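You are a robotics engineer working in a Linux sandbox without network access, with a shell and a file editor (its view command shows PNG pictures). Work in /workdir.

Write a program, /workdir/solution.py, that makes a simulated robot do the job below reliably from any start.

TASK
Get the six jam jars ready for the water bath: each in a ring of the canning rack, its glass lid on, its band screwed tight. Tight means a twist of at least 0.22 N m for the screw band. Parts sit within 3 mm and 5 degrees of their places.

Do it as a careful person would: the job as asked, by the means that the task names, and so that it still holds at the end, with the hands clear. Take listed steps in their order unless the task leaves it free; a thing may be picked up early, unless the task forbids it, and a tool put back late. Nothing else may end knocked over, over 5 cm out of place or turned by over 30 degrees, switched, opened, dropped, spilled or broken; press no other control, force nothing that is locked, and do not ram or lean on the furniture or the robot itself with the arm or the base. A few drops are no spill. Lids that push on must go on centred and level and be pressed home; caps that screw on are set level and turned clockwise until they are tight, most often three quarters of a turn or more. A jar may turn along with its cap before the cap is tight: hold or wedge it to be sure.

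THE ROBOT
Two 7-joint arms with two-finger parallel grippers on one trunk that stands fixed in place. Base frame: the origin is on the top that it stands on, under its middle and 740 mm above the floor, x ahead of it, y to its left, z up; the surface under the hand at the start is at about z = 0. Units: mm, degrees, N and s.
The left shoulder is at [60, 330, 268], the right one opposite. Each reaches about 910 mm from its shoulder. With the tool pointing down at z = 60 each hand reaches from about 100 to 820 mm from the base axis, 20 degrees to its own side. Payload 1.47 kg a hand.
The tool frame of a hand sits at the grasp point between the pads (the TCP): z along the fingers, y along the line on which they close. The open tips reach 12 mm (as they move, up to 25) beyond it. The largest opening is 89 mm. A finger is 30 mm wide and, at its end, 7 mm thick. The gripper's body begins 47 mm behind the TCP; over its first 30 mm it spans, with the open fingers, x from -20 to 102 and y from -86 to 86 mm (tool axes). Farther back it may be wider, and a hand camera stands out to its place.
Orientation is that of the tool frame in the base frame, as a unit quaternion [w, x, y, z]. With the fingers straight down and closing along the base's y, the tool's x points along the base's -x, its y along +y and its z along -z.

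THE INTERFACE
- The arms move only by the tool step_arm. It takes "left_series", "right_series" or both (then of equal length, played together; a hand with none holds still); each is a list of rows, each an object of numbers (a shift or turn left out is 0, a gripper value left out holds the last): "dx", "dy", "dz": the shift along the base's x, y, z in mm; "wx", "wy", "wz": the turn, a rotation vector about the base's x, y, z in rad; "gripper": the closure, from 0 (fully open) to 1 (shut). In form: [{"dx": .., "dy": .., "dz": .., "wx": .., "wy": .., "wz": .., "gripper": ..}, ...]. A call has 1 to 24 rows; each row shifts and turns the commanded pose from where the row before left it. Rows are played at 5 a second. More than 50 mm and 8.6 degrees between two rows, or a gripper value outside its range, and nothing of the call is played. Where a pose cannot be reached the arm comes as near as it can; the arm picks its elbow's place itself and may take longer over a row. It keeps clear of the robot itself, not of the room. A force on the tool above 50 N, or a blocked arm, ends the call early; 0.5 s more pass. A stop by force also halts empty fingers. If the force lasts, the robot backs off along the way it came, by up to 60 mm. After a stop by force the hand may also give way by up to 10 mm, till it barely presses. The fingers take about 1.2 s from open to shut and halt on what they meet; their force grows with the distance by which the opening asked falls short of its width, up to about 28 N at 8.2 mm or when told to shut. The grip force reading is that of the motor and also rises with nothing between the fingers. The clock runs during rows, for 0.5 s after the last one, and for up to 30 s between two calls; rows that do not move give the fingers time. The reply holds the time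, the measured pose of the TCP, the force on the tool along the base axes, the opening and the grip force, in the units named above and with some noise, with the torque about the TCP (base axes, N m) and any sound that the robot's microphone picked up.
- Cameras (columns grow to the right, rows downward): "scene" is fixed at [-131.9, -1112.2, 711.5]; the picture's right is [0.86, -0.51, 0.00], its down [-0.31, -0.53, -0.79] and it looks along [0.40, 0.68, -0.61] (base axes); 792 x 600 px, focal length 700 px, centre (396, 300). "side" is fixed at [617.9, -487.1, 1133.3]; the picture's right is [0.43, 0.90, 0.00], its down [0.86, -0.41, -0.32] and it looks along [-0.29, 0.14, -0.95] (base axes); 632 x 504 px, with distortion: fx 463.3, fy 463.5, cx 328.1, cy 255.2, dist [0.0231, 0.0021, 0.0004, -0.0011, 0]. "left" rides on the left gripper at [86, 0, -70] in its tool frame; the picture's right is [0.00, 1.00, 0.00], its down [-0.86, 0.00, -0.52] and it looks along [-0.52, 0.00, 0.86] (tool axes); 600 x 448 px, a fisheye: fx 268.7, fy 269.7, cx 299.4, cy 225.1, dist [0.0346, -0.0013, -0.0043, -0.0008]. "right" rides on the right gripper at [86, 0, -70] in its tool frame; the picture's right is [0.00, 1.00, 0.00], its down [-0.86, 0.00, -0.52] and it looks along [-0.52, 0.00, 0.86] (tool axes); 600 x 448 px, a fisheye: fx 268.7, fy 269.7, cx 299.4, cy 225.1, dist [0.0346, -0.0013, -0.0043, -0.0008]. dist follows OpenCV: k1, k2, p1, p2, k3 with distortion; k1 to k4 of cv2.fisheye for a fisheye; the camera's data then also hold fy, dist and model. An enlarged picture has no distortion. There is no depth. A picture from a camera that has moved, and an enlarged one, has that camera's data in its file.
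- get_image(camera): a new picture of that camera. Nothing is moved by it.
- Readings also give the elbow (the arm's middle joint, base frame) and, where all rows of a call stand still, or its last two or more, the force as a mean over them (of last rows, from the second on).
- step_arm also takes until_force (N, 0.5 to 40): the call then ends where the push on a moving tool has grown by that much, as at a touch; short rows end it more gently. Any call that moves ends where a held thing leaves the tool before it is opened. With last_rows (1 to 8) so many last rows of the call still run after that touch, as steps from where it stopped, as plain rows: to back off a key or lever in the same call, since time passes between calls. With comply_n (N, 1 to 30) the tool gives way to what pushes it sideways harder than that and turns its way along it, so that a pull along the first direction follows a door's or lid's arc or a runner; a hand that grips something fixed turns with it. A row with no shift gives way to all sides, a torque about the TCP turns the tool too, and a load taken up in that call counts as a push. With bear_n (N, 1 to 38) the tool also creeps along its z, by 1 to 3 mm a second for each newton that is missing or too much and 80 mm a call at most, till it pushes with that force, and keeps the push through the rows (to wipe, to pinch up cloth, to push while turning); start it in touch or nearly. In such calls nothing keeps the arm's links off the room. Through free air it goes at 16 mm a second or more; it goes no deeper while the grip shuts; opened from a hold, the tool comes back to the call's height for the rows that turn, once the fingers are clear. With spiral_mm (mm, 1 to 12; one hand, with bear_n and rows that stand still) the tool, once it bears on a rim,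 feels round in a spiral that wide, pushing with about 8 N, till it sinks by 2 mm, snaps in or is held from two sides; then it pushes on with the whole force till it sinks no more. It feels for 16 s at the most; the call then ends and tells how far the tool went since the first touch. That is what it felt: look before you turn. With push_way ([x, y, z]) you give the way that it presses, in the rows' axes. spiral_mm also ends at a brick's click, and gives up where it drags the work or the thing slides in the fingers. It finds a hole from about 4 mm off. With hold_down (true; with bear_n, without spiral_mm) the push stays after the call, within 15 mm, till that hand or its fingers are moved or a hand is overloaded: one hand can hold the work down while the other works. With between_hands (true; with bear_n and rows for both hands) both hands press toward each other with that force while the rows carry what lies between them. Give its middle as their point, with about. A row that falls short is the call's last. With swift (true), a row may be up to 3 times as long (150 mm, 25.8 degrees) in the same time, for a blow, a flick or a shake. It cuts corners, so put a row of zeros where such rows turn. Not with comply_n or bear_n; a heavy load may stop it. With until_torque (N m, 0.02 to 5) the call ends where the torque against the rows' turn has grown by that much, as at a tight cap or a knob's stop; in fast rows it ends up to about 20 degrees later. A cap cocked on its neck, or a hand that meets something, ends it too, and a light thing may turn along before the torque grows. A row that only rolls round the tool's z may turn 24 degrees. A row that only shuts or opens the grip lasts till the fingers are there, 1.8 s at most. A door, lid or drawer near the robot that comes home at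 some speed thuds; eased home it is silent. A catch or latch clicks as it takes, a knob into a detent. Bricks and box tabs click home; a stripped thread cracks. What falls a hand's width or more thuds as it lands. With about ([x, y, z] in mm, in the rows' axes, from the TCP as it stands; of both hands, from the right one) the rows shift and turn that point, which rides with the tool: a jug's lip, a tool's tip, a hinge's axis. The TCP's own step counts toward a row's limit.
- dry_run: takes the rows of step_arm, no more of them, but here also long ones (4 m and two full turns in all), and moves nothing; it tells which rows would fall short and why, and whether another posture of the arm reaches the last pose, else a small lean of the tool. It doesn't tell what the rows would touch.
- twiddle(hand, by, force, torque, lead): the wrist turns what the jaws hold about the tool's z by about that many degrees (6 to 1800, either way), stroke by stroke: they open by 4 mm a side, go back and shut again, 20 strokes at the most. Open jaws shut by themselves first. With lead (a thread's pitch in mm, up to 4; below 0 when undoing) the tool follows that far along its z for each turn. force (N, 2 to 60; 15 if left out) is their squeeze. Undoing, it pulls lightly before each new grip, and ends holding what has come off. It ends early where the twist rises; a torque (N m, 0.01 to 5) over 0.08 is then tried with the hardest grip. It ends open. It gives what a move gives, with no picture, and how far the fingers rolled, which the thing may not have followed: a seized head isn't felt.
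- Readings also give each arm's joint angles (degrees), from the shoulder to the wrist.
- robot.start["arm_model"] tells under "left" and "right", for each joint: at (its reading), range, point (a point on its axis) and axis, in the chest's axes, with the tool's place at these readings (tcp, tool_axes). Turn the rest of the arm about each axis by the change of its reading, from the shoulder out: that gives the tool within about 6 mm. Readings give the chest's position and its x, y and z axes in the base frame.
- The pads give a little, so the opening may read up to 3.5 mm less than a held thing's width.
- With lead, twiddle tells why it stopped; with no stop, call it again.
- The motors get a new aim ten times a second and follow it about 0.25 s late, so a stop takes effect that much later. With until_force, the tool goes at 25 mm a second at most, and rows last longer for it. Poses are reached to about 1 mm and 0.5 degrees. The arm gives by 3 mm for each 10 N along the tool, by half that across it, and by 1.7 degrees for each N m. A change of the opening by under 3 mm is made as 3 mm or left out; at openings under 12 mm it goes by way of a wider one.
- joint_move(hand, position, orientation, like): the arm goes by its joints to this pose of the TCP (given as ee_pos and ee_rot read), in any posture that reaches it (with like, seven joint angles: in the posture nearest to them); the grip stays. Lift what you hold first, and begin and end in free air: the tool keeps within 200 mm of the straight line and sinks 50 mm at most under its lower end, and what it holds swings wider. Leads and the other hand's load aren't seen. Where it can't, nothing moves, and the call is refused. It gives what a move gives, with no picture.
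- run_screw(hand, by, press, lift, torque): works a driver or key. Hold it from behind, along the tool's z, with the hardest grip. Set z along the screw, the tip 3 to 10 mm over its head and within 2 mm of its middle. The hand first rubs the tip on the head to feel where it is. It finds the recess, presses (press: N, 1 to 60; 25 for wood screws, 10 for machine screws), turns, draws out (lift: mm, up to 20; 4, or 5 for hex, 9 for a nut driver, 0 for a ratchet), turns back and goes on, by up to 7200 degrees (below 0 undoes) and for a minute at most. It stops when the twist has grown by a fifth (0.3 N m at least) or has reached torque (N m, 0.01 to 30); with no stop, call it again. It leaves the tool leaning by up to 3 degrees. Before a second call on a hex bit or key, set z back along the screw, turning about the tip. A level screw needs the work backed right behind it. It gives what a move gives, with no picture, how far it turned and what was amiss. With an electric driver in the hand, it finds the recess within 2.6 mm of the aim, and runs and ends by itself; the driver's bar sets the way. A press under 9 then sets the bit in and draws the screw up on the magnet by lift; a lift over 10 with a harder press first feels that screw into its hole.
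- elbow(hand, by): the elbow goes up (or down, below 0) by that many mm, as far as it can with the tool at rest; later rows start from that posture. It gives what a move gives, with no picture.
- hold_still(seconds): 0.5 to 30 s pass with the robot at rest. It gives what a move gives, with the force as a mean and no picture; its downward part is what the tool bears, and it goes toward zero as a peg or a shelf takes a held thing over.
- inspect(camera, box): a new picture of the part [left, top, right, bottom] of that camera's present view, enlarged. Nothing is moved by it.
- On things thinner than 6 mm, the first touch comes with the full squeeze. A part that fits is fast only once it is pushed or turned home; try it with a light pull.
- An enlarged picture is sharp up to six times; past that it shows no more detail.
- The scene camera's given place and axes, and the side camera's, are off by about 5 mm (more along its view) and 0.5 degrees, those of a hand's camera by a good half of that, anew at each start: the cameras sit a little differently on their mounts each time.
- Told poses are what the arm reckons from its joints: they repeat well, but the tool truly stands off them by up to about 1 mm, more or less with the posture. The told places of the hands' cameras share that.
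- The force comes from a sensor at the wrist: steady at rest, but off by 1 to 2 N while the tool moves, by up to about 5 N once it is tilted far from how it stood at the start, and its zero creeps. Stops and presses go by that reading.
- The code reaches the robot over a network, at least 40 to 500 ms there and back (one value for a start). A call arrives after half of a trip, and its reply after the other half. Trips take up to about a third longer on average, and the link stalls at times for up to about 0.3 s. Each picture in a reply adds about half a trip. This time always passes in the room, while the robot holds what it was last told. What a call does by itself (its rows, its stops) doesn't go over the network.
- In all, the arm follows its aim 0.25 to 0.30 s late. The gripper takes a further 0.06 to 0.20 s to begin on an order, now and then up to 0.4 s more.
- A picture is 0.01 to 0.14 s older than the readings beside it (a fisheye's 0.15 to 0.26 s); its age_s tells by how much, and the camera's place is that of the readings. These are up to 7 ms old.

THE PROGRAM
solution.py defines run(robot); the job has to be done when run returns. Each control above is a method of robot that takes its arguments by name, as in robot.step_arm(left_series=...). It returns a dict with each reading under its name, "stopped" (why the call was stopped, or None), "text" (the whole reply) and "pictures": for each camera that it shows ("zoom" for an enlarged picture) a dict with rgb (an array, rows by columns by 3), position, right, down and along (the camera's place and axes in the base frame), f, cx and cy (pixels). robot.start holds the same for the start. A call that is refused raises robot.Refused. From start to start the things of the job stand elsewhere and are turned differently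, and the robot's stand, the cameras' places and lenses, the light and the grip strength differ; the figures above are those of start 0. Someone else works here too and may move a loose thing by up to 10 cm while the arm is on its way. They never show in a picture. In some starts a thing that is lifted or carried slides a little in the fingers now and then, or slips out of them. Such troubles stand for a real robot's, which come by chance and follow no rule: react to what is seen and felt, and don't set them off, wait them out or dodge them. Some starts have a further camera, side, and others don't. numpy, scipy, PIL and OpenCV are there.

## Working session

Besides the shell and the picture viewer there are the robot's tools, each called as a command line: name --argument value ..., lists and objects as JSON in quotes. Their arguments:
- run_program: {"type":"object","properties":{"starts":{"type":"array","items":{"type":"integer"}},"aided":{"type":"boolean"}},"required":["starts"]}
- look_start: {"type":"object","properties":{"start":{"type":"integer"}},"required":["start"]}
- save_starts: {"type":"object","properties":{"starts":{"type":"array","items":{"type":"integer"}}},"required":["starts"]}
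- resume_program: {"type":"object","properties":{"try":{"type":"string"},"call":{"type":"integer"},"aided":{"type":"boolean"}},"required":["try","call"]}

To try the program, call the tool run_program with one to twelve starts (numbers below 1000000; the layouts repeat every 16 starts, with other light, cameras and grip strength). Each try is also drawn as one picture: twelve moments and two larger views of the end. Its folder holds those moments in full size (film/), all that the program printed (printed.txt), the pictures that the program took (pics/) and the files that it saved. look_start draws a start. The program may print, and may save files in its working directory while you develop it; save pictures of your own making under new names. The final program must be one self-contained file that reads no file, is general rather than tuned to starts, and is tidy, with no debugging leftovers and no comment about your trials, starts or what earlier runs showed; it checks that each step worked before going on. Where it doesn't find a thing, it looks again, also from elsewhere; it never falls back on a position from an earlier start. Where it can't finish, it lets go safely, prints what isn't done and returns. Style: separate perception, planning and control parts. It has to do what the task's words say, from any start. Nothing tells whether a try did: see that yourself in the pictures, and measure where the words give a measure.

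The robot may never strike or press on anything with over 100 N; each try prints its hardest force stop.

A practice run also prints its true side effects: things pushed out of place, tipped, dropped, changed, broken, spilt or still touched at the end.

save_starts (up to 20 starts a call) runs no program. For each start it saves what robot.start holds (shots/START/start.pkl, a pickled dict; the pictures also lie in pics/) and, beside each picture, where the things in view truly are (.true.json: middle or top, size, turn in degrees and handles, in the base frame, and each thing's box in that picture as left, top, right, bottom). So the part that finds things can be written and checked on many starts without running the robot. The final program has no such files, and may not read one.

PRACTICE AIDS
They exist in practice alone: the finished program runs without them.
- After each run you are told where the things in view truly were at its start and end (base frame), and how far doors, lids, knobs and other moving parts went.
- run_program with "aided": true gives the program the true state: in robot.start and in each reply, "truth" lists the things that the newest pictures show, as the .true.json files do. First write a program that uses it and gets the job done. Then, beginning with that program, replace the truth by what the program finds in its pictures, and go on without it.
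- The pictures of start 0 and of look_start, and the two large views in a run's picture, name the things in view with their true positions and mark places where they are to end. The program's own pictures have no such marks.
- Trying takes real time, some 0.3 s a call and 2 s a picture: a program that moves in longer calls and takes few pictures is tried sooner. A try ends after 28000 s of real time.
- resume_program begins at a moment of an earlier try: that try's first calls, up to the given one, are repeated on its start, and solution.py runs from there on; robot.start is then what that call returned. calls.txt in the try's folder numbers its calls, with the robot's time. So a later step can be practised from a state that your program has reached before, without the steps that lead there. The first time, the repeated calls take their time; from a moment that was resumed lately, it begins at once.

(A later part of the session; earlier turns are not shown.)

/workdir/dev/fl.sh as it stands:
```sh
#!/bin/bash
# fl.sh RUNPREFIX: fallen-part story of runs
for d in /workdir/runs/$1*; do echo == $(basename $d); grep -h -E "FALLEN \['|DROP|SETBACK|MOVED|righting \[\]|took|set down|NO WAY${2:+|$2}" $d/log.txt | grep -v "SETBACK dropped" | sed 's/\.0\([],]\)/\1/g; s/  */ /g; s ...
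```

```bash
cd /workdir; cat dev/src/g_job.py
```

```text
# ---------------------------------------------------------------------------
# The job
# ---------------------------------------------------------------------------

# How far a ring has got, what it then lacks and how high it is filled.
EMPTY, HAS_JAR, HAS_LID, HAS_BAND, DONE = range(5)
LACKS = ("has no jar", "has no lid", "has no band", "has a band that is not tight")
LEVELS = (0.0, 88.0, 95.0, 104.0, 98.0)
BASES = {LID: JAR, BAND: LID}       # what a part is centred on

TIGHT = 0.42            # N m; a band keeps about two thirds of what it was turned with
TWIST_PER_DEGREE = 0.08
STROKE = 300.0          # degrees that the wrist can turn a band by
BAND_GRIP_Z = 102.0     # the fingers then stay above the jar's shoulder and turn the band alone
HIGH_Z = 330.0          # the hand clears all things from here on
HOLD_Z = 222.0          # a level hand clears the racked jars here
PARKED_POSTURE = (-80.0, -15.0, 0.0, 116.0, 0.0, 79.0, 0.0)
LEVEL_POSTURE = (0.0, 15.0, 20.0, 135.0, 105.0, 75.0, 25.0)
# (distance, azimuth, roll) of the survey's views, from the arm's own side inwards.
SURVEY = ((380, 85, 90), (400, 45, 90), (400, 0, 90), (380, -45, -90), (330, -62, -130))
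MIDDLE = np.array([330.0, 0.0])     # both arms reach the table round here
MAX_SETBACKS = 6        # for each ring
MAX_RIGHTINGS = 12


class Job:
    def __init__(self, robot):
        link = Link(robot)
        self.arms = [Arm(link, "left"), Arm(link, "right")]
        self.bench = Bench()
        self.stages = [EMPTY] * RING_COUNT
        self.setbacks = [0] * RING_COUNT
        self.mishaps = []       # (arm, place) of each thing that an arm could not get at
        self.bumps = []         # grasps on the way to which a hand met something
        self.surveys = 0
        self.rightings = 0
        self.ring = 0           # the ring that is being worked at

    # -- getting about --

    def other(self, arm):
        return self.arms[arm is self.arms[0]]

    def nearest_arm(self, xy):
        return min(self.arms, key=lambda arm: self.effort(arm, xy) + norm(arm.shoulder[:2] - xy) / 1000)

    def effort(self, arm, xy):
        return strain(arm.shoulder, xy) + 8 * sum(who is arm and norm(where - xy) < 35
                                                  for who, where in self.mishaps)

    def obstacles(self, arm, apart_from=None):
        """What an arm must keep off; the robot wants extra room round its other shoulder."""
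        things = self.bench.obstacles([LEVELS[stage] for stage in self.stages], apart_from)
        return np.vstack([things, [*self.other(arm).shoulder[:2], 140.0, 600.0]])

    def rise(self, arm, z):
        """Lifts the hand to a height, drawing it in where it cannot go straight up."""
        pose = arm.pose
        if pose.position[2] < z - 5:
            inward = unit(at_height(arm.shoulder + [350, 0, 0] - pose.position, 0))
            free = pose.at_z(np.clip(pose.position[2], 150, z))
            ways = [(free, pose.at_z(z).shifted(by * inward)) for by in (0, 50, 100, 200)]
            with suppress(OutOfReach):
                arm.move(*next(filter(arm.can_follow, ways), ways[-1]))

    def park(self, arm):
        if arm.station != "parked":
            self.rise(arm, HIGH_Z)
            arm.go_by_joints(arm.outward_pose(400, 80, 0, HIGH_Z + 20), PARKED_POSTURE)
            arm.station = "parked"

    def travel(self, arm, xy, choices):
        """Goes to the first pose of the first choice of poses that the arm can follow."""
        choices, obstacles = list(itertools.islice(choices, 20)), self.obstacles(arm)
        for untwist in (Arm.raise_elbow, self.park) if choices else ():
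            untwist(arm)
            with suppress(OutOfReach):
                for poses in choices:
                    ways = routes(arm.shoulder, arm.pose, poses[0], arm.opening, arm.held, obstacles)
                    for way in itertools.islice(ways, 2):
                        if arm.can_follow([*way, *poses[1:]]):
                            if arm.held: note("   way", *[p.position.astype(int).tolist() for p in way[::-3][::-1]])  #D
                            arm.move(*way)
                            return poses[-1]
            note("   NO WAY", len(choices), joints(arm))  #D
        self.mishaps.append((arm, xy))
        raise Setback(f"the {arm.hand} hand finds no free way")

    def hover(self, arm, xy, poses):
        """Goes over the first of some poses that the arm can get to, and gives that pose."""
        return self.travel(arm, xy, [(pose.shifted(HOVER), pose) for pose in poses])

    # -- looking --

    def survey(self):
        """Looks over the whole table with both hands, each time from other places; gives the views."""
        shift = wrap(self.surveys * 0.8, 2.0)
        self.surveys += 1
        views = {}
        for arm in self.arms:
            self.park(self.other(arm))
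            self.park(arm)
            arm.set_opening(FULL_OPENING)
            views[arm] = []
            for distance, azimuth, roll in SURVEY:
                goal = arm.outward_pose(distance + 110 * abs(shift), azimuth + 12 * abs(shift),
                                        roll + 25 * shift, HIGH_Z)
                arm.move(*swing(arm.shoulder, arm.pose, goal))
                views[arm].append(arm.look())
            arm.table_colour = np.median([view.table_colour for view in views[arm]], axis=0)
        if self.bench.rack is None:
            self.locate_rack(views)
        for arm in self.arms:
            for view in views[arm]:
                view.remount(arm.mount)
        return [view for arm in self.arms for view in views[arm]]

    def locate_rack(self, views):
        """Finds the rack in the views of each arm, and by it how the cameras sit on their mounts."""
        best = 0.4
        for arm in self.arms:
            rack, score, mount = match_rack(views[arm])
            note("rough", arm.hand, mount, score, rack)  #D
            if score > 0.4:
                arm.mount = mount
            if score > best:
                best, self.bench.rack = score, rack
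        if self.bench.rack is None:
            raise Setback("the rack is not to be seen")
        for arm in reversed(self.arms):
            with suppress(Setback):
                self.calibrate(arm)

    def calibrate(self, arm):
        """Refines the mount of a hand's camera on four close views of the empty rack."""
        out = self.bench.rack.xy - arm.shoulder[:2]
        if norm(out) > 760:
            return
        self.park(self.other(arm))
        centre = arm.shoulder[:2] + unit(out) * np.clip(norm(out), 290, 570)
        views = []
        for roll, aside, z in ((-135, 60, 250), (-45, -60, 160), (45, 60, 250), (135, -60, 160)):
            axes = tool_axes(bearing(out) + arm.side * roll)
            self.travel(arm, centre, [[Pose(at_height(centre, z) + aside * axes[:, 1], axes)]])
            views.append(arm.look())
        rack, share, mount = fit_mount(views)
        note("calibrated", arm.hand, mount, share, rack)  #D
        if share > 0.55:
            self.bench.rack, arm.mount = rack, mount

    def refit_rack(self, view):
        """Follows the rack if it has shifted; its rings keep their numbers."""
        old = self.bench.rack
        rack, share, _ = fit_rack([view], old)
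        if share < 0.3:
            moved, moved_share, _ = fit_rack([view], find_rack(view)[0])
            if moved_share > share + 0.1:
                rack, share = moved, moved_share
        note("   rack", rack.xy, round(rack.yaw, 2), round(share, 2))  #D
        if share > 0.12:
            self.bench.rack = Rack(rack.xy, old.yaw + wrap(rack.yaw - old.yaw, 180.0))

    def views_of(self, arm, xy):
        """Looks at a place from above, from one side after the other."""
        out = xy - arm.shoulder[:2]
        over = at_height(arm.shoulder[:2] + unit(out) * np.clip(norm(out), 230, 600), 230)
        tried = []
        for _ in range(3):
            rolls = sorted(range(-150, 151, 30), key=lambda r: abs(r - arm.roll))
            poses = [Pose(over, tool_axes(bearing(out) + roll)) for roll in rolls
                     if all(abs(wrap(bearing(out) + roll - t)) > 80 for t in tried)]
            choices = [[pose.shifted(up * UP)] for up in (0, 100) for pose in poses]
            tried.append(self.travel(arm, xy, choices).heading)
            yield arm.look()

    def inspect(self, xy):
        """Looks at a place from three sides, takes in the loose parts there and gives the views."""
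        arm = self.nearest_arm(xy)
        self.park(self.other(arm))
        views = list(self.views_of(arm, xy))
        self.bench.update(*views)
        return views

    def read_rack(self):
        """Takes over how far each ring has got; what is not expected there has to show from all sides."""
        sightings = Counter()
        for view in self.inspect(self.bench.rack.xy):
            self.refit_rack(view)
            sightings.update(place for place in itertools.product(range(RING_COUNT), KINDS)
                             if self.seated(view, *place))
        note("read rack", [[sightings[r, k] for k in KINDS] for r in range(6)], "was", self.stages)  #D
        for ring, known in enumerate(self.stages):
            seen = max((stage for stage, kind in enumerate(KINDS, HAS_JAR)
                        if sightings[ring, kind] >= (1 if stage <= known else 3)), default=EMPTY)
            self.stages[ring] = DONE if (known, seen) == (DONE, HAS_BAND) else seen

    def seat(self, ring, kind):
        return at_height(self.bench.rack.ring(ring), kind.seat_z)

    def seated(self, view, ring, kind):
        """The part of a kind that a view shows in its place in a ring, or None."""
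        heights = (-6, -4, -2, 0, 2) if kind is BAND else (0,)
        return find_near(view, kind, self.seat(ring, kind), heights=heights)

    def find_seated(self, arm, ring, kind):
        """Looks for a part in its ring, from where the hand is and then from other sides."""
        for view in itertools.chain([arm.look()], self.views_of(arm, self.bench.rack.ring(ring))):
            self.refit_rack(view)
            if part := self.seated(view, ring, kind):
                note("   seated", kind.name, part.foot - self.seat(ring, kind), "score %.2f" % part.score, near(part.foot))  #D
                return part
        raise Setback(f"no {kind.name} is to be seen in ring {ring + 1}")

    # -- taking and setting down --

    def bumped_headings(self, xy):
        return [bump.heading for bump in self.bumps if norm(bump.position[:2] - xy) < 35]

    def pick(self, arm, part, leans=LEANS):
        """Takes a loose part, following it if it has been moved."""
        kind = part.kind
        tried = self.bumped_headings(part.xy)
        self.park(self.other(arm))
        arm.set_opening(kind.width + FINGER_ROOM)
        for _ in range(4):
            ranked = grasps(arm.shoulder, arm.roll, part, self.obstacles(arm, part), leans)
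            grasp = self.hover(arm, part.xy, untried_first(ranked, tried))
            seen = [p for p in self.bench.update(arm.look()) if p.kind is kind and norm(p.xy - part.xy) < 45]
            if not seen:
                note("   not seen; gone", part not in self.bench.loose)  #D
                tried.append(grasp.heading)
                if part in self.bench.loose and len(tried) < 2:
                    continue
                self.bench.forget(part)
                raise Moved(f"a {kind.name} is no longer where it was seen")
            grasp = grasp.shifted(seen[0].foot - part.foot)
            moved, part = norm(seen[0].xy - part.xy), seen[0]
            room = clearance(grasp, hand_points(arm.opening), self.obstacles(arm, part))
            note("   pick", part.xy, "moved %.1f room %.1f score %.2f" % (moved, room, part.score), "lean %.0f" % angle_between(grasp.axes[:, 2], -UP), joints(arm))  #D
            if moved < 10 and room > 1:
                return self.take(arm, part, grasp)
        raise Setback(f"the {kind.name} does not stay in one place")

    def take(self, arm, part, grasp):
        kind = part.kind
        arm.move(grasp.shifted((kind.height - kind.tip_z + 20) * UP))
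        if arm.touch(grasp, 5.0, 5.0) > 2.5:
            self.bumps.append(grasp)
            raise Setback(f"the fingers met something on their way round the {kind.name}")
        if not arm.grip(kind.width, 4.0 if part.tilt < 5 else 14.0):
            note("   width", arm.opening)  #D
            arm.set_opening(kind.width + FINGER_ROOM)
            raise Setback(f"the grip missed the {kind.name}")
        arm.held = arm.pose.local(part)
        arm.held.foot[1] = 0.0
        self.bench.forget(part)

    def check_hold(self, arm):
        """Measures how the held part sits in the fingers now, and gives the view."""
        view, kind = arm.look(), arm.held.kind
        if not arm.gripping:
            raise Setback(f"the {kind.name} is no longer in the hand")
        held = find_held(view, arm.held)
        note("   held", held.foot, "slid", held.foot - arm.held.foot, "turned %.1f" % angle_between(held.axis, arm.held.axis), "score %.2f" % held.score, joints(arm))  #D
        if held.score > 0.3:
            arm.held = held
        return view

    def bring(self, arm, ring, tried):
        """Carries the held part to a ring, best from outside the rack; gives the pose that seats it.

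        A lid or band stops a little short, so that the camera sees the jar's top beside it.
        """
        seat, obstacles = self.seat(ring, arm.held.kind), self.obstacles(arm)
        points, short = hand_points(arm.opening, arm.held), 45 if arm.held.kind in BASES else 0

        def way_in(pose):
            way = [pose.shifted(-short * direction(pose.heading)), pose]
            z = max(passing_z(step, points, obstacles) for step in way)
            return [step.at_z(z) for step in way] + [pose]

        inward = wrap(bearing(self.bench.rack.xy - seat[:2]) - bearing(seat - arm.shoulder))
        ranked = ranked_poses(arm.shoulder, inward, arm.held, seat, self.obstacles(arm, ring), True)
        return self.travel(arm, seat[:2], map(way_in, untried_first(ranked, tried)))

    def sight(self, arm, ring, tried):
        """Measures the held part and its place in one picture; gives the pose that seats it."""
        kind = arm.held.kind
        for wanted in (0.7, 0.6, 0.0, 0.0):
            planned = self.bring(arm, ring, tried)
            tried.append(planned.heading)
            view = self.check_hold(arm)
            self.refit_rack(view)
            seat = self.seat(ring, kind)
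            if kind in BASES:
                base = self.seated(view, ring, BASES[kind])
                note("   base", base and (base.xy - seat[:2], "%.2f" % base.score))  #D
                if base is None or base.score < wanted:
                    continue
                seat = at_height(base.xy, kind.seat_z)
            pose = holding_pose(arm.held, seat, planned.heading)
            if norm(pose.position - planned.position) < 8:
< truncated lines 303-353 >
...ose.heading)
            if clearance(pose, hand_points(arm.opening, arm.held), self.obstacles(arm)) > 2:
                break
        arm.touch(pose.shifted(-10 * UP), 3.0, 3.0)
        note("   set down", foot, "gap %.1f lean %.0f" % (arm.pose.position[2] - pose.position[2], upright_lean(stance(arm.held).axis)), joints(arm))  #D
        self.let_go(arm)
        self.bench.update(arm.look())
        return foot[:2]

    @staticmethod
    def let_go(arm):
        arm.set_opening(arm.held.kind.width + 8)
        arm.held = None
        arm.move(arm.pose.shifted(0.8 * HOVER))

    # -- putting things right --

    def empty_hand(self, arm):
        if arm.held and arm.gripping:
            self.park(self.other(arm))
            self.set_down(arm, arm.pose.position[:2])
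        arm.held = None

    def recover(self):
        """Empties and lifts both hands, looks at how things stand and picks up what has fallen."""
        xy = self.bench.rack.xy
        for arm in self.arms:
            self.empty_hand(arm)
        for arm in self.arms:
            if not arm.station:
                xy = arm.pose.position[:2]
                self.rise(arm, 230.0)
                arm.set_opening(FULL_OPENING)
        self.read_rack()
        note_truth()  #D
        while (part := self.search(xy)) and self.rightings < MAX_RIGHTINGS:
            if (xy := self.right(part)) is None:
                break

    def known_parts(self):
        return self.bench.loose + [
            Part(kind, at_height(self.bench.rack.ring(ring), min(kind.seat_z, LEVELS[stage] - kind.height)))
            for ring, stage in enumerate(self.stages) for kind in KINDS[:stage]]

    def missing_kinds(self):
        """The kinds of which not all parts are accounted for."""
        kinds = [kind for kind in KINDS
                 if sum(part.kind in (kind, CLOSED_JAR) for part in self.known_parts()) < RING_COUNT]
        return [CLOSED_JAR, *kinds] if len(kinds) == len(KINDS) else kinds

    def search(self, xy):
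        """Looks for missing parts round a place and then all over; gives one that has fallen, or None."""
        def fallen_in(views):
            part = find_fallen(views, self.missing_kinds(), self.known_parts(), self.bench.open_places())
            note("FALLEN", [k.name for k in self.missing_kinds()], part and (part.kind.name, part.middle.round().tolist(), round(part.tilt), "%.2f" % part.score, near(part.middle, 30)))  #D
            self.bench.fallen = [part] if part else []
            return part

        part = fallen_in(self.inspect(xy))
        if not part and self.missing_kinds():
            views = self.survey()
            self.bench.update(*views)
            if not (part := fallen_in(views)) and self.missing_kinds():
                for view in views:
                    self.bench.update(view)
        if part and norm(part.middle[:2] - xy) > 80:
            part = fallen_in(self.inspect(part.middle[:2]))
        note_bench(self)  #D
        return part

    def right(self, part):
        """Takes a fallen part and sets it down as upright as it can; gives where, or None."""
        xy = part.middle[:2]
        ranked = {arm: righting_grasps(arm.shoulder, part, self.obstacles(arm, part)) for arm in self.arms}
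        note("   righting", [round(float(r[0][0]), 1) for r in ranked.values() if r])  #D
        arms = [arm for arm in self.arms if ranked[arm]]
        if not arms:
            return None
        arm = min(arms, key=lambda arm: self.effort(arm, xy) - ranked[arm][0][0])
        self.rightings += 1
        self.park(self.other(arm))
        arm.set_opening(part.kind.width + FINGER_ROOM)
        self.take(arm, part, self.hover(arm, xy, untried_first(ranked[arm], self.bumped_headings(xy))))
        note("   took", arm.hand, arm.opening, "lean %.0f" % upright_lean(arm.pose.axes[2]), joints(arm))  #D
        xy = self.set_down(arm, xy)
        note_truth()  #D
        self.park(arm)
        return xy

    # -- the steps --

    def choose(self, parts, rings):
        """The next (arm, part, ring, leans), from the least awkward pairing of parts and rings.

        With no leans, the arm is to pass the part to the middle of the table for the other.
        """
        ways = {}
        for arm in self.arms:
            leans = {}
            for kind, ring in itertools.product({part.kind for part in parts}, rings):
                seat = self.seat(ring, kind)
                obstacles = self.obstacles(arm, ring)
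                leans[kind, ring] = tuple(lean for lean in LEANS if ranked_poses(
                    arm.shoulder, arm.roll, planned_hold(kind, lean), seat, obstacles, True))
            for part in parts:
                obstacles = self.obstacles(arm, part)
                best = {allowed: grasps(arm.shoulder, arm.roll, part, obstacles, allowed or LEANS)[:1]
                        for allowed in {(), *leans.values()}}
                for ring in rings:
                    for allowed in {(), leans[part.kind, ring]}:
                        onward = self.effort(arm, self.bench.rack.ring(ring)) if allowed else 14
                        for merit, _ in best[allowed]:
                            cost = self.effort(arm, part.xy) + onward - merit / 4
                            ways.setdefault((part, ring), []).append((cost, arm, part, ring, allowed))
        ways = {pair: min(options, key=lambda way: way[0]) for pair, options in ways.items()}
        costs = np.array([ways.get(pair, [99])[0] for pair in itertools.product(parts, rings)])
        pairs = zip(*linear_sum_assignment(costs.reshape(len(parts), len(rings))))
        paired = [ways[parts[i], rings[j]] for i, j in pairs if (parts[i], rings[j]) in ways]
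        return min(paired, key=lambda way: way[0] + 2 * (way[1].station == "parked"), default=[0])[1:]

    def fit_next(self, stage, rings):
        kinds = (JAR, CLOSED_JAR) if stage == EMPTY else (KINDS[stage],)
        self.ring = rings[0]
        choice = self.choose([part for part in self.bench.loose if part.kind in kinds], rings)
        if not choice:
            raise Setback(f"no {kinds[0].name} was within reach")
        arm, part, ring, leans = choice
        self.ring = ring
        note(part.kind.name, part.xy, arm.hand, "ring", ring, self.bench.rack.ring(ring), leans)  #D
        self.pick(arm, part, leans or LEANS)
        if not leans:
            self.set_down(arm, MIDDLE)
            raise Moved(f"the {part.kind.name} has to go on with the other hand")
        self.place(arm, ring)
        self.stages[ring] = HAS_BAND if part.kind is CLOSED_JAR else stage + 1

    def stand_by(self, holder):
        """Brings the holding hand, level and open, to the side of the rack."""
        if holder.station != "standing by":
            self.park(self.other(holder))
            self.rise(holder, HIGH_Z)
            holder.set_opening(FULL_OPENING)
            xy = self.bench.rack.xy + [0, 260 * holder.side]
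            holder.go_by_joints(side_pose(holder.side, at_height(xy, HIGH_Z)), LEVEL_POSTURE)
            holder.move(side_pose(holder.side, at_height(xy, HOLD_Z + 10)))
            holder.station = "standing by"

    def screw_next(self, rings):
        """Runs a band down, twists it tight and puts the jar back."""
        def effort(choice):
            arm, ring = choice
            return (self.effort(arm, self.bench.rack.ring(ring))
                    + norm(arm.shoulder[:2] - self.bench.rack.xy) / 500 + 2 * (arm.station == "standing by"))

        turner, ring = min(itertools.product(self.arms, rings), key=effort)
        holder, self.ring = self.other(turner), ring
        note("screw ring", ring, self.bench.rack.ring(ring), turner.hand)  #D
        self.stand_by(holder)
        pose = self.reach_round_band(turner, ring)
        self.run_down(turner, pose)
        self.stages[ring] = EMPTY
        hold = self.lift_by_band(turner, holder, pose)
        tight = self.tighten(turner, holder, hold)
        self.place(turner, ring)
        self.stages[ring] = DONE if tight else HAS_BAND
        if not tight:
            raise Moved(f"the band in ring {ring + 1} needs more turns")

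    def reach_round_band(self, arm, ring):
        """Puts the open fingers round a seated band, with the wrist wound back."""
        xy = self.bench.rack.ring(ring)
        axes = tool_axes(bearing(xy - arm.shoulder[:2]) + STROKE / 2)
        self.rise(arm, 200.0)
        arm.set_opening(BAND.width + 8)
        self.hover(arm, xy, [Pose(at_height(xy, BAND_GRIP_Z), axes)])
        pose = Pose(at_height(self.find_seated(arm, ring, BAND).xy, BAND_GRIP_Z), axes)
        self.travel(arm, xy, [(pose.shifted(35 * UP), pose.shifted(-6 * UP))])
        if arm.touch(pose, 5.0, 5.0) > 2.5:
            raise Setback("the fingers met something on their way round the band")
        return pose

    @staticmethod
    def run_down(arm, pose):
        """Turns a band down its thread till it sinks no more, as the jar then turns along."""
        for stroke in range(5):
            if stroke:
                arm.spin(-STROKE)
                note("   back z %.1f" % arm.pose.position[2])  #D
                arm.move(pose)
            gripped = arm.grip(BAND.width)
            before = arm.pose.position[2]
            stopped = gripped and arm.spin(STROKE, bear_n=8.0)
            sunk = before - arm.pose.position[2]
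            arm.set_opening(BAND.width + 8)
            if stopped or not gripped:
                raise Setback("the band does not turn as it should")
            note("   stroke sunk %.1f from %.1f" % (sunk, before), arm.pose.position, near(pose.position))  #D
            if sunk < 1.5 and stroke:
                return

    def lift_by_band(self, turner, holder, pose):
        """Lifts a closed jar to where the other hand can hold it, and gives that hand's pose."""
        _, azimuth, roll = arm_plane(turner.shoulder, turner.pose)
        turner.spin(roll - (wrap(90 - azimuth - 50, 180) + 50))
        turner.move(Pose(pose.position - 2 * UP, turner.pose.axes))
        back = np.array([0.0, holder.side, 0.0])
        jar = Part(CLOSED_JAR, at_height(turner.pose.position, JAR.seat_z))
        free = turner.pose.shifted((TRAVEL_Z - JAR.seat_z) * UP)
        for shift in range(0, 321, 40):
            foot = at_height(jar.xy + shift * unit(MIDDLE + 150 * back[:2] - jar.xy), HOLD_Z - 30)
            raised = turner.pose.shifted(foot - jar.foot)
            hold = side_pose(holder.side, foot + 30 * UP + 6 * back)
            if (holder.can_follow([hold.shifted(90 * back), hold.shifted(-10 * back)])
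                    and turner.can_follow([free, raised])):
                break
        else:
            self.mishaps.append((turner, jar.xy))
            raise Setback("the two hands do not meet")
        empty = turner.settle()[0]
        if not turner.grip(BAND.width):
            raise Setback("the grip missed the band")
        turner.held = turner.pose.local(jar)
        turner.move(free, raised)
        weight = (empty - turner.settle()[0])[2]
        note("   lifted shift", shift, "weight %.1f" % weight, turner.held.foot)  #D
        if weight < 1.8:
            turner.held = Part(BAND, turner.held.foot + (BAND.seat_z - JAR.seat_z) * turner.held.axis,
                               turner.held.axis)
            raise Setback("the band came off without its jar")
        return hold

    @staticmethod
    def tighten(turner, holder, hold):
        """Holds a lifted jar, twists its band and tells whether it became tight."""
        back, waiting = -hold.axes[:, 2], holder.pose
        twist, unloaded = 0.0, turner.settle()[1]
        try:
            holder.move(hold.shifted(90 * back), hold.shifted(50 * back))
            if holder.touch(hold, 5.0, 5.0) > 3 or not holder.grip(JAR.width):
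                raise Setback("the holding hand missed the jar")
            for attempt in range(16):
                room = turner.roll + STROKE / 2
                if twist > TIGHT or room < 0:
                    break
                if twist < 0.08 and attempt % 4 == 3 and room > 20:
                    turner.spin(room - 12, step=3.0, until_torque=0.15)
                else:
                    turner.spin(min(1 + (TIGHT - twist) / TWIST_PER_DEGREE, 4.0))
                twist = (turner.settle()[1] - unloaded)[2]
                note("   twist %.2f heading %.1f" % (twist, turner.pose.heading), near(hold.position))  #D
        finally:
            holder.set_opening(FULL_OPENING)
            holder.move(hold.shifted(90 * back), waiting)
            holder.station = "standing by"
        return twist > TIGHT

    def begin(self):
        for arm in self.arms:
            self.rise(arm, HIGH_Z + 20)
        for _ in range(2):
            if any(len(self.bench.parts(kind)) < RING_COUNT for kind in KINDS):
                for view in self.survey():
                    self.bench.update(view)
                note_bench(self)  #D

    def next_rings(self):
        """The rings that are furthest behind and not yet given up."""
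        rings = [ring for ring in range(RING_COUNT)
                 if self.stages[ring] < DONE and self.setbacks[ring] < MAX_SETBACKS]
        return [ring for ring in rings if all(self.stages[ring] <= self.stages[r] for r in rings)]

    def step(self):
        """Does the next step of the job; after the last one, looks the rack over."""
        rings = self.next_rings()
        if self.bench.rack is None:
            self.begin()
        elif rings and self.stages[rings[0]] == HAS_BAND:
            self.screw_next(rings)
        elif rings:
            self.fit_next(self.stages[rings[0]], rings)
        if not self.next_rings():
            self.read_rack()

    def finish(self):
        """Sets down what is held, takes the hands away and tells what is not done."""
        for arm in self.arms:
            with suppress(Setback):
                self.empty_hand(arm)
            with suppress(Setback):
                if arm.held:
                    arm.touch(arm.pose.at_z(0), 3.0, 5.0)
                    self.let_go(arm)
            with suppress(Setback):
                self.park(arm)
        for ring, stage in enumerate(self.stages, 1):
            if stage < DONE:
                print(f"Not done: ring {ring} {LACKS[stage]}.")

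    def run(self):
        upset = False
        while rings := self.next_rings():
            self.ring = rings[0]
            if self.bench.rack: checkpoint(self)  #D
            try:
                if upset:
                    self.recover()
                    upset = False
                self.step()
            except Moved as setback:
                note("MOVED", setback)  #D
                self.setbacks[self.ring] += 0.5
            except Setback as setback:
                note("SETBACK", setback)  #D
                self.setbacks[self.ring] += 1
                upset = self.bench.rack is not None
        self.finish()


def run(robot):
    Job(robot).run()
```

```bash
cd /workdir; sed -n 300,356p dev/src/g_job.py; cat dev/src/d_bench.py dev/src/z_dev.py
```

```text
                seat = at_height(base.xy, kind.seat_z)
            pose = holding_pose(arm.held, seat, planned.heading)
            if norm(pose.position - planned.position) < 8:
                return pose
        raise Setback(f"the place for the {kind.name} in ring {ring + 1} is not plainly seen")

    def place(self, arm, ring):
        """Seats the held part in or over a ring, lets go of it and sees that it sits."""
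        kind, tried = arm.held.kind, []
        for _ in range(2):
            if self.feel_home(arm, self.sight(arm, ring, tried)):
                self.let_go(arm)
                return self.find_seated(arm, ring, kind)
        raise Setback(f"the {kind.name} does not go home in ring {ring + 1}")

    @staticmethod
    def feel_home(arm, pose):
        """Lowers the held part to its seat; where it catches on a rim, feels which way to go."""
        kind, seat_z = arm.held.kind, pose.position[2]
        depth = kind.entry_z - kind.seat_z
        arm.move(pose.at_z(arm.pose.position[2]))
        if arm.touch(pose.shifted((depth + 3) * UP), 4.0, 5.0) > 3:
            return False
        unloaded = arm.settle()
        for _ in range(10):
            arm.touch(pose.shifted(-3 * UP), 3.0, 1.5)
            caught = arm.pose
            gap = caught.position[2] - seat_z
            note("   touched gap %.1f" % gap, caught.position[:2])  #D
            if gap < min(depth / 3, 5):
                return True
            arm.move(caught.shifted(-1.5 * UP))
            way = way_off_rim(arm.pose, arm.held, *(arm.settle() - unloaded))
            pose = Pose(caught.position + kind.play * way, pose.axes).at_z(seat_z)
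            arm.move(pose.shifted((gap + 2.5) * UP))
        return False

    def set_down(self, arm, near):
        """Stands the held part on a free spot of the table near a place, and gives that spot."""
        def choices():
            obstacles, held = self.obstacles(arm), stance(arm.held)
            steep = upright_lean(held.axis) < -30
            roll = np.copysign(120, arm.roll) if steep else arm.roll
            spots = self.bench.free_spots(obstacles)
            costs = norm(spots - near) + 3 * steep * np.abs(norm(spots - arm.shoulder[:2]) - 450)
            for xy in spots[np.argsort(costs)]:
                ranked = ranked_poses(arm.shoulder, roll, held, at_height(xy, 0), obstacles, True)
                yield from ((pose.shifted(50 * UP), pose) for _, pose in ranked[:1])

        for _ in range(3):
            pose = self.travel(arm, near, choices())
            foot = pose.world(stance(arm.held)).foot
            self.bench.update(self.check_hold(arm))
            pose = holding_pose(stance(arm.held), foot, pose.heading)
            if clearance(pose, hand_points(arm.opening, arm.held), self.obstacles(arm)) > 2:
                break
        arm.touch(pose.shifted(-10 * UP), 3.0, 3.0)
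class Bench:
    """What the views so far have shown of the table."""

    CELL = 20.0
    CELLS = grid((20, -1000), (800, 1000), CELL)
    PATCH = np.ones((3, 3))
    # Upright cylinders (x, y, radius, top): the arms' columns and the post between them.
    ROBOT = np.array([[60, 330, 64, 20], [60, -330, 64, 20], [60, 330, 48, 330],
                      [60, -330, 48, 330], [0, 0, 46, 120], [50, 0, 28, 120]], float)

    def __init__(self):
        self.rack = None
        self.loose = []         # parts that stand upright on the table
        self.fallen = []        # parts that lie in any other way
        self.bare = np.zeros(self.CELLS.shape[:2], bool)

    def update(self, *views):
        """Takes in views and gives the loose parts that they show; of several, two have to agree."""
        cells, sightings, found = lifted(self.CELLS, 0), [], []
        for view in views:
            self.bare |= ndimage.binary_opening(view.shows_table(cells) & (view.slant(cells) < 1.6),
                                                self.PATCH)
            self.loose = [part for part in self.loose if not self._is_gone(view, part)]
            sightings += [part for part in find_parts(view)
                          if norm(part.xy - self.rack.xy) > HOOP_RADIUS + 10]
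        for part in sorted(sightings, key=lambda part: -part.score):
            agreeing = sum(other.kind is part.kind and norm(other.xy - part.xy) < 8 for other in sightings)
            if agreeing >= min(len(views), 2) and all(norm(part.xy - new.xy) > 45 for new in found):
                found.append(part)
        self.loose = found + [old for old in self.loose if all(norm(old.xy - new.xy) > 45 for new in found)]
        return found

    @staticmethod
    def _is_gone(view, part):
        radius, height, _ = part.kind.top.edges[0]
        top = circle(part.foot + height * part.axis, radius - 4, part.axis)[0]
        return view.shows_table(top).mean() > 0.75 and view.slant(top).max() < 1.6

    def forget(self, part):
        self.loose = [other for other in self.loose if other is not part]
        self.fallen = [other for other in self.fallen if other is not part]

    def parts(self, kind):
        return [part for part in self.loose if part.kind is kind]

    def obstacles(self, levels, apart_from=None):
        """Upright cylinders (x, y, radius, top) around everything on the table.

        levels tells how high each ring is filled; apart_from is a part or a ring to leave out.
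        """
        things = [(part, [*part.xy, part.kind.radius, part.kind.height]) for part in self.loose]
        things += [(part, [*part.along(share)[:2], part.kind.radius + 8, part.hull()[:, 2].max()])
                   for part in self.fallen for share in (0.25, 0.75)]
        things += [(ring, [*self.rack.ring(ring), 30.0, top]) for ring, top in enumerate(levels)]
        fixed = [*self.ROBOT, [*self.rack.xy, HOOP_RADIUS + 2, WIRE_Z + 2]]
        fixed += [[x, y, 5.0, z + 2] for x, y, z in self.rack.handles()[0]]
        clutter = self._clutter(np.array(fixed + [shape for _, shape in things]))
        return np.array([*fixed, *clutter] + [shape for thing, shape in things if thing != apart_from])

    def open_places(self):
        """Places where a part can have come to lie."""
        return self.CELLS[ndimage.binary_dilation(self.bare) | (norm(self.CELLS - self.rack.xy) < 170)]

    def free_spots(self, obstacles):
        """Places on the bare table with room for a part and the fingers round it."""
        spots = self.CELLS[self.bare & (self.CELLS[..., 0] > 100)]
        gap = norm(spots[:, None] - obstacles[:, :2]) - obstacles[:, 2]
        return spots[gap.min(-1) > 65]

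    def _clutter(self, known):
        """Cylinders over all else that hides the table, taken to rise away from the robot."""
        gap = norm(self.CELLS[:, :, None] - known[:, :2]) - known[:, 2]
        covered = ndimage.binary_opening(~self.bare & (gap.min(-1) > 15), self.PATCH)
        depth = np.zeros(covered.shape)
        for row in range(1, len(depth)):
            depth[row] = (depth[row - 1] + self.CELL) * covered[row - 1]
        top = np.minimum(80 + 1.6 * depth[covered], 280)
        return np.column_stack([self.CELLS[covered], np.full_like(top, 0.75 * self.CELL), top])




# ------------------------------- dev only ----------------------------------
import os, pickle, time, traceback
np.set_printoptions(precision=1, suppress=True, linewidth=200, sign=' ')
class _Counted:
    def __init__(s, robot, n=0): s._r, s.n, s.clock = robot, n, 0
    def __getattr__(s, k):
        v = getattr(s._r, k)
        if k in ('start', 'Refused'): return v
        def f(**kw):
            s.n += 1
            r = v(**kw); s.clock = r.get('clock', s.clock); s.truth = r.get('truth')
            for l in r.get('text', '').split('\n'):
                if any(w in l for w in ('heard', 'sound', 'thud', 'crack', 'click')): note('SOUND', l[:100])
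            return r
        return f
_LOG = []
def note(*a):
    _LOG.append(' '.join(map(str, ('[%d %.0fs]' % (_R.n, _R.clock), *a))))
    with open('log.txt', 'a') as f: f.write(_LOG[-1] + '\n')
def near(xy, r=20): return ' '.join('%s%s y%d t%d' % (t['name'][0], [int(c) for c in t['centre']], t['yaw'], t['tilt']) for t in sorted(_R.truth or [], key=lambda t: t['name']) if norm(np.array(t['centre'][:2]) - xy[:2]) < r)
def joints(arm): return arm._reading('joint angles').round().astype(int).tolist()
def note_bench(job):
    for k in (*KINDS, CLOSED_JAR): note(k.name, len(job.bench.parts(k)), [p.xy.round().astype(int).tolist() for p in job.bench.parts(k)])
def note_truth():
    for t in _R.truth or []:
        if t.get('tilt', 0) > 3 or (t['foot_top_z'][0] > 1 and not any(abs(t['foot_top_z'][0] - z) < 1.5 for z in {'red': (8,), 'gla': (82,), 'scr': (76, 78, 80, 82)}.get(t['name'][:3], ()))): note('ODD', t['name'], t['centre'], 'tilt', t.get('tilt'), t['foot_top_z'])
def _p(p): return p and (p.kind.name, p.foot, p.axis)
def _u(t): return t and Part({k.name: k for k in (*KINDS, CLOSED_JAR)}[t[0]], t[1], t[2])
def keep(arm, picture):
    pickle.dump(dict(cam={k: v for k, v in picture.items() if k != 'rgb'}, pose=(arm.pose.position, arm.pose.axes), opening=arm.opening, mount=arm.mount, held=_p(arm.held), hand=arm.hand, table=arm.table_colour, truth=_R.truth), open('v%03d.pkl' % _R.n, 'wb'))
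def checkpoint(job):
    b = job.bench
    pickle.dump(dict(n=_R.n, stages=job.stages, rack=(b.rack.xy, b.rack.yaw), loose=[_p(p) for p in b.loose], bare=b.bare, arms=[(a.mount, _p(a.held), a.station, a.table_colour) for a in job.arms]), open('ck%d.pkl' % _R.n, 'wb'))
def run(robot):
    global _R
    _R = _Counted(robot); t = time.time()
    job = Job(_R)
    if '_CK' in globals() and robot.start['clock'] > 1:
        import base64, zlib
        c = pickle.loads(zlib.decompress(base64.b64decode(_CK))); b = job.bench
        _R.n = c['n']; job.stages = c['stages']; b.rack = Rack(*c['rack']); b.loose = [_u(p) for p in c['loose']]; b.bare = c['bare']
        for a, (m, h, s, tc) in zip(job.arms, c['arms']): a.mount, a.held, a.station, a.table_colour = m, _u(h), s, tc
        job.surveys = 1; job.begin = lambda: None
    try:
        (globals().get('experiment') or Job.run)(job)
    except Exception:
        traceback.print_exc(limit=-2)
    note('end', job.stages, 'real %.0f' % (time.time() - t))
    print(*[l[:130] for l in _LOG if ('SETBACK' in l or 'MOVED' in l) and 'dropped' not in l][:4], _LOG[-1], sep='\n')
```

```bash
cd /workdir; dev/fl.sh 035_start33 "stop:" | head -70; cat dev/x5.py
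```

```text
== 035_start33
[177] DROP jar [ 384.1 -165.7 122.8] from rack 80
[204] FALLEN [jar] (jar [393 -159 67] 18 1.35 r[392 -161 67] y125 t21)
[210] took right 57.5 lean -0 [22 -4 5 147 1 36 -4]
[215] set down [ 340. -360. 0.] gap 1.6 lean -19 [15 -28 -38 175 1 19 -65]
[376] DROP lid [ 363.6 34.3 133.4] from rack 121
[414] FALLEN [jar lid] (lid [438 -37 90] 4 1.11 g[439 -38 89] y-59 t0 r[439 -38 48] y37 t0)
[431] FALLEN [jar lid] (lid [438 -37 90] 8 1.37 g[439 -38 89] y-59 t0 r[439 -38 48] y37 t0)
[437] took right 51.5 lean 0 [1 14 38 124 -12 46 -59]
[439] stop: stopped in row 3 (right hand): the force on the tool passed its limit at 54 [441.1 -31.4 110.4] 6
[439] SETBACK the right arm was stopped: stopped in row 3 (right hand): the force on the tool passed its limit at 54 N (the readings are fro
[441] stop: stopped in row 3 (right hand): the force on the tool passed its limit at 50 [443.3 -28.6 110.1] 7
[441] SETBACK the right arm was stopped: stopped in row 3 (right hand): the force on the tool passed its limit at 50 N (the readings are fro
[443] stop: stopped in row 7 (right hand): the force on the tool passed its limit at 68 [ 461.9 73.4 113.3] 8
[443] SETBACK the right arm was stopped: stopped in row 7 (right hand): the force on the tool passed its limit at 68 N (the readings are fro
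[445] stop: stopped in row 3 (right hand): the force on the tool passed its limit at 59 [ 464. 78.8 107.6] 4
[445] SETBACK the right arm was stopped: stopped in row 3 (right hand): the force on the tool passed its limit at 59 N (the readings are fro
[447] stop: stopped in row 3 (right hand): the force on the tool passed its limit at 70 [ 467.9 83.9 104.9] 4
[447] SETBACK the right arm was stopped: stopped in row 3 (right hand): the force on the tool passed its limit at 70 N (the readings are fro
[449] NO WAY 20 [10 34 38 104 -18 46 -61]
[451] DROP lid [ 460. 79. 317.1] from rack 185
[482] FALLEN [jar lid] (lid [465 80 90] 7 1.37 g[465 80 89] y-63 t0 r[464 80 48] y37 t0)
[488] took left 51.5 lean 0 [-13 14 46 125 -14 46 -14]
[490] stop: stopped in row 9 (left hand): the force on the tool passed its limit at 58 [ 494.4 141.9 110.2] 10
[490] SETBACK the left arm was stopped: stopped in row 9 (left hand): the force on the tool passed its limit at 58 N (the readings are from 
[492] stop: stopped in row 3 (left hand): the force on the tool passed its limit at 54 [ 496.4 139.7 110.1] 5
[492] SETBACK the left arm was stopped: stopped in row 3 (left hand): the force on the tool passed its limit at 54 N (the readings are from 
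[494] stop: stopped in row 3 (left hand): the force on the tool passed its limit at 54 [ 497.1 139.3 109.4] 5
[494] DROP lid [ 497.1 139.3 109.4] from rack 148
[496] stop: stopped in row 3 (left hand): the force on the tool passed its limit at 69 [ 501.4 136.2 109.1] 5
[496] SETBACK the left arm was stopped: stopped in row 3 (left hand): the force on the tool passed its limit at 69 N (the readings are from 
[498] stop: stopped in row 3 (left hand): the force on the tool passed its limit at 53 [ 502.9 135.5 108.7] 5
[498] SETBACK the left arm was stopped: stopped in row 3 (left hand): the force on the tool passed its limit at 53 N (the readings are from 
[500] stop: stopped in row 3 (left hand): the force on the tool passed its limit at 53 [ 503.1 135.1 106.4] 5
[500] DROP lid [ 503.1 135.1 106.4] from rack 148
[527] FALLEN [lid] (lid [477 201 7] 180 0.81 g[477 200 12] y-138 t168)
[527] righting []
[652] DROP band [ 566.9 54. 152.9] from rack 124
[684] FALLEN [lid band] (band [555 -17 30] 114 0.82 )
[684] righting []
[743] DROP closed jar [ 367.7 92.3 260.1] from rack 80
[772] FALLEN [lid band] None
[808] FALLEN [lid band] (band [402 574 40] 109 0.83 )
[822] FALLEN [lid band] (lid [478 201 6] 180 0.66 g[478 202 12] y-138 t168)
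[822] righting []
[852] DROP closed jar [ 367.4 94. 284.6] from rack 80
[880] FALLEN [lid band] (lid [477 202 6] 180 0.73 g[478 202 12] y-138 t168)
[893] FALLEN [lid band] (lid [477 203 6] 180 1.13 g[478 202 12] y-138 t168)
[900] took left 51.2 lean 32 [7 20 -3 130 48 46 44]
[902] stop: stopped in row 5 (left hand): the held thing left the tool; the commanded p [ 466.4 234.7 86.7] 29
[902] SETBACK the lid slipped out of the hand
[931] FALLEN [band] (band [337 524 70] 55 0.72 )
[944] FALLEN [band] (band [272 618 60] 65 0.69 )
[950] SETBACK the fingers met something on their way round the band
[981] FALLEN [band] None
[1017] FALLEN [band] (band [295 576 50] 129 0.58 )
[1017] righting []
[1044] DROP closed jar [ 367.5 91.2 236.8] from rack 80
[1072] FALLEN [band] None
[1108] FALLEN [band] (band [293 577 43] 110 0.59 )
[1122] FALLEN [band] None
def experiment(job):
    rng = np.random.default_rng(int(abs(job.arms[0].pose.position[0]) * 10) + _R.n)
    P = {'jar': 0.12, 'lid': 0.15, 'band': 0.15, 'closed jar': 0.4}; play = Arm.play; state = dict(held=None, count=0)
    def dropping(arm, rows, **o):
        if arm.held and not o and len(rows) > 4 and 'dx' in rows[0] and state['count'] < 9 and rng.random() < P[arm.held.kind.name] and state['held'] != job.rightings:
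            k = int(rng.integers(len(rows) // 3 + 1, len(rows))) if rng.random() < 0.5 else max(2, len(rows) - int(rng.integers(2, 6))); state['count'] += 1
            rows = [dict(r) for r in rows[:k + 3]]; rows[k]['gripper'] = 1 - (arm.held.kind.width + 4) / FULL_OPENING
            play(arm, rows); note('DROP', arm.held.kind.name, arm.pose.position, 'from rack %.0f' % norm(arm.pose.position[:2] - job.bench.rack.xy))
            raise Setback('dropped')
        return play(arm, rows, **o)
    Arm.play = dropping
    right = Job.right
    def careful(self, part):
        state['held'] = job.rightings + 1
        try: return right(self, part)
        finally: state['held'] = None
    Job.right = careful
    Job.run(job)
```

```bash
cd /workdir; awk -F'[][ ]' '$2>=368 && $2<=452' runs/035_start33/log.txt | cut -c1-230
```

```text
[371 675s]    pick [  71.4  157. ] moved 2.0 room 25.0 score 0.96 lean 16 [19, -75, 53, 160, 42, 101, -33]
[375 681s]    way [160, 152, 59] [274, 142, 79] [342, 113, 79] [363, 67, 133] [363, 34, 133]
[376 687s] DROP lid [ 363.6   34.3  133.4] from rack 121
[376 687s] SETBACK dropped
[397 718s]    rack [374.4 -85. ] 96.83 0.6
[397 718s]    rack [374.4 -84.7] 96.86 0.58
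[397 718s]    rack [374.1 -85.4] 96.78 0.58
[397 718s] read rack [[3, 0, 0], [3, 0, 0], [0, 3, 0], [0, 3, 0], [0, 1, 0], [0, 0, 0]] was [1, 1, 2, 2, 2, 2]
[414 751s] FALLEN ['jar', 'lid'] ('lid', [438.0, -37.0, 90.0], 4, '1.11', 'g[439, -38, 89] y-59 t0 r[439, -38, 48] y37 t0')
[431 789s] FALLEN ['jar', 'lid'] ('lid', [438.0, -37.0, 90.0], 8, '1.37', 'g[439, -38, 89] y-59 t0 r[439, -38, 48] y37 t0')
[431 789s] jar 0 []
[431 789s] lid 2 [[366, 54], [238, 367]]
[431 789s] band 6 [[276, -281], [185, -270], [448, -333], [503, -560], [236, -434], [288, -558]]
[431 789s] closed jar 0 []
[431 789s]    righting [13.0, 13.0]
[437 816s]    took right 51.5 lean 0 [1, 14, 38, 124, -12, 46, -59]
[438 816s]    way [452, 21, 91] [460, 78, 79]
[439 817s]    stop: stopped in row 3 (right hand): the force on the tool passed its limit at 54 [441.1 -31.4 110.4] 6
[439 817s] SETBACK the right arm was stopped: stopped in row 3 (right hand): the force on the tool passed its limit at 54 N (the readings are from after the stop); the commanded pose is now the measured one
[440 817s]    way [453, 23, 91] [460, 78, 79]
[441 819s]    stop: stopped in row 3 (right hand): the force on the tool passed its limit at 50 [443.3 -28.6 110.1] 7
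[441 819s] SETBACK the right arm was stopped: stopped in row 3 (right hand): the force on the tool passed its limit at 50 N (the readings are from after the stop); the commanded pose is now the measured one
[442 819s]    way [451, 58, 91] [460, 78, 79]
[443 822s]    stop: stopped in row 7 (right hand): the force on the tool passed its limit at 68 [ 461.9   73.4  113.3] 8
[443 822s] SETBACK the right arm was stopped: stopped in row 7 (right hand): the force on the tool passed its limit at 68 N (the readings are from after the stop); the commanded pose is now the measured one
[444 822s]    way [460, 78, 79]
[445 824s]    stop: stopped in row 3 (right hand): the force on the tool passed its limit at 59 [ 464.    78.8  107.6] 4
[445 824s] SETBACK the right arm was stopped: stopped in row 3 (right hand): the force on the tool passed its limit at 59 N (the readings are from after the stop); the commanded pose is now the measured one
[446 824s]    way [460, 78, 79]
[447 826s]    stop: stopped in row 3 (right hand): the force on the tool passed its limit at 70 [ 467.9   83.9  104.9] 4
[447 826s] SETBACK the right arm was stopped: stopped in row 3 (right hand): the force on the tool passed its limit at 70 N (the readings are from after the stop); the commanded pose is now the measured one
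[448 826s]    way [467, 83, 61] [460, 78, 79]
[449 828s] [] [10, 34, 38, 104, -18, 46, -61]
[449 828s]    NO WAY 20 [10, 34, 38, 104, -18, 46, -61]
[451 830s] DROP lid [ 460.    79.   317.1] from rack 185
[451 830s] SETBACK dropped
```

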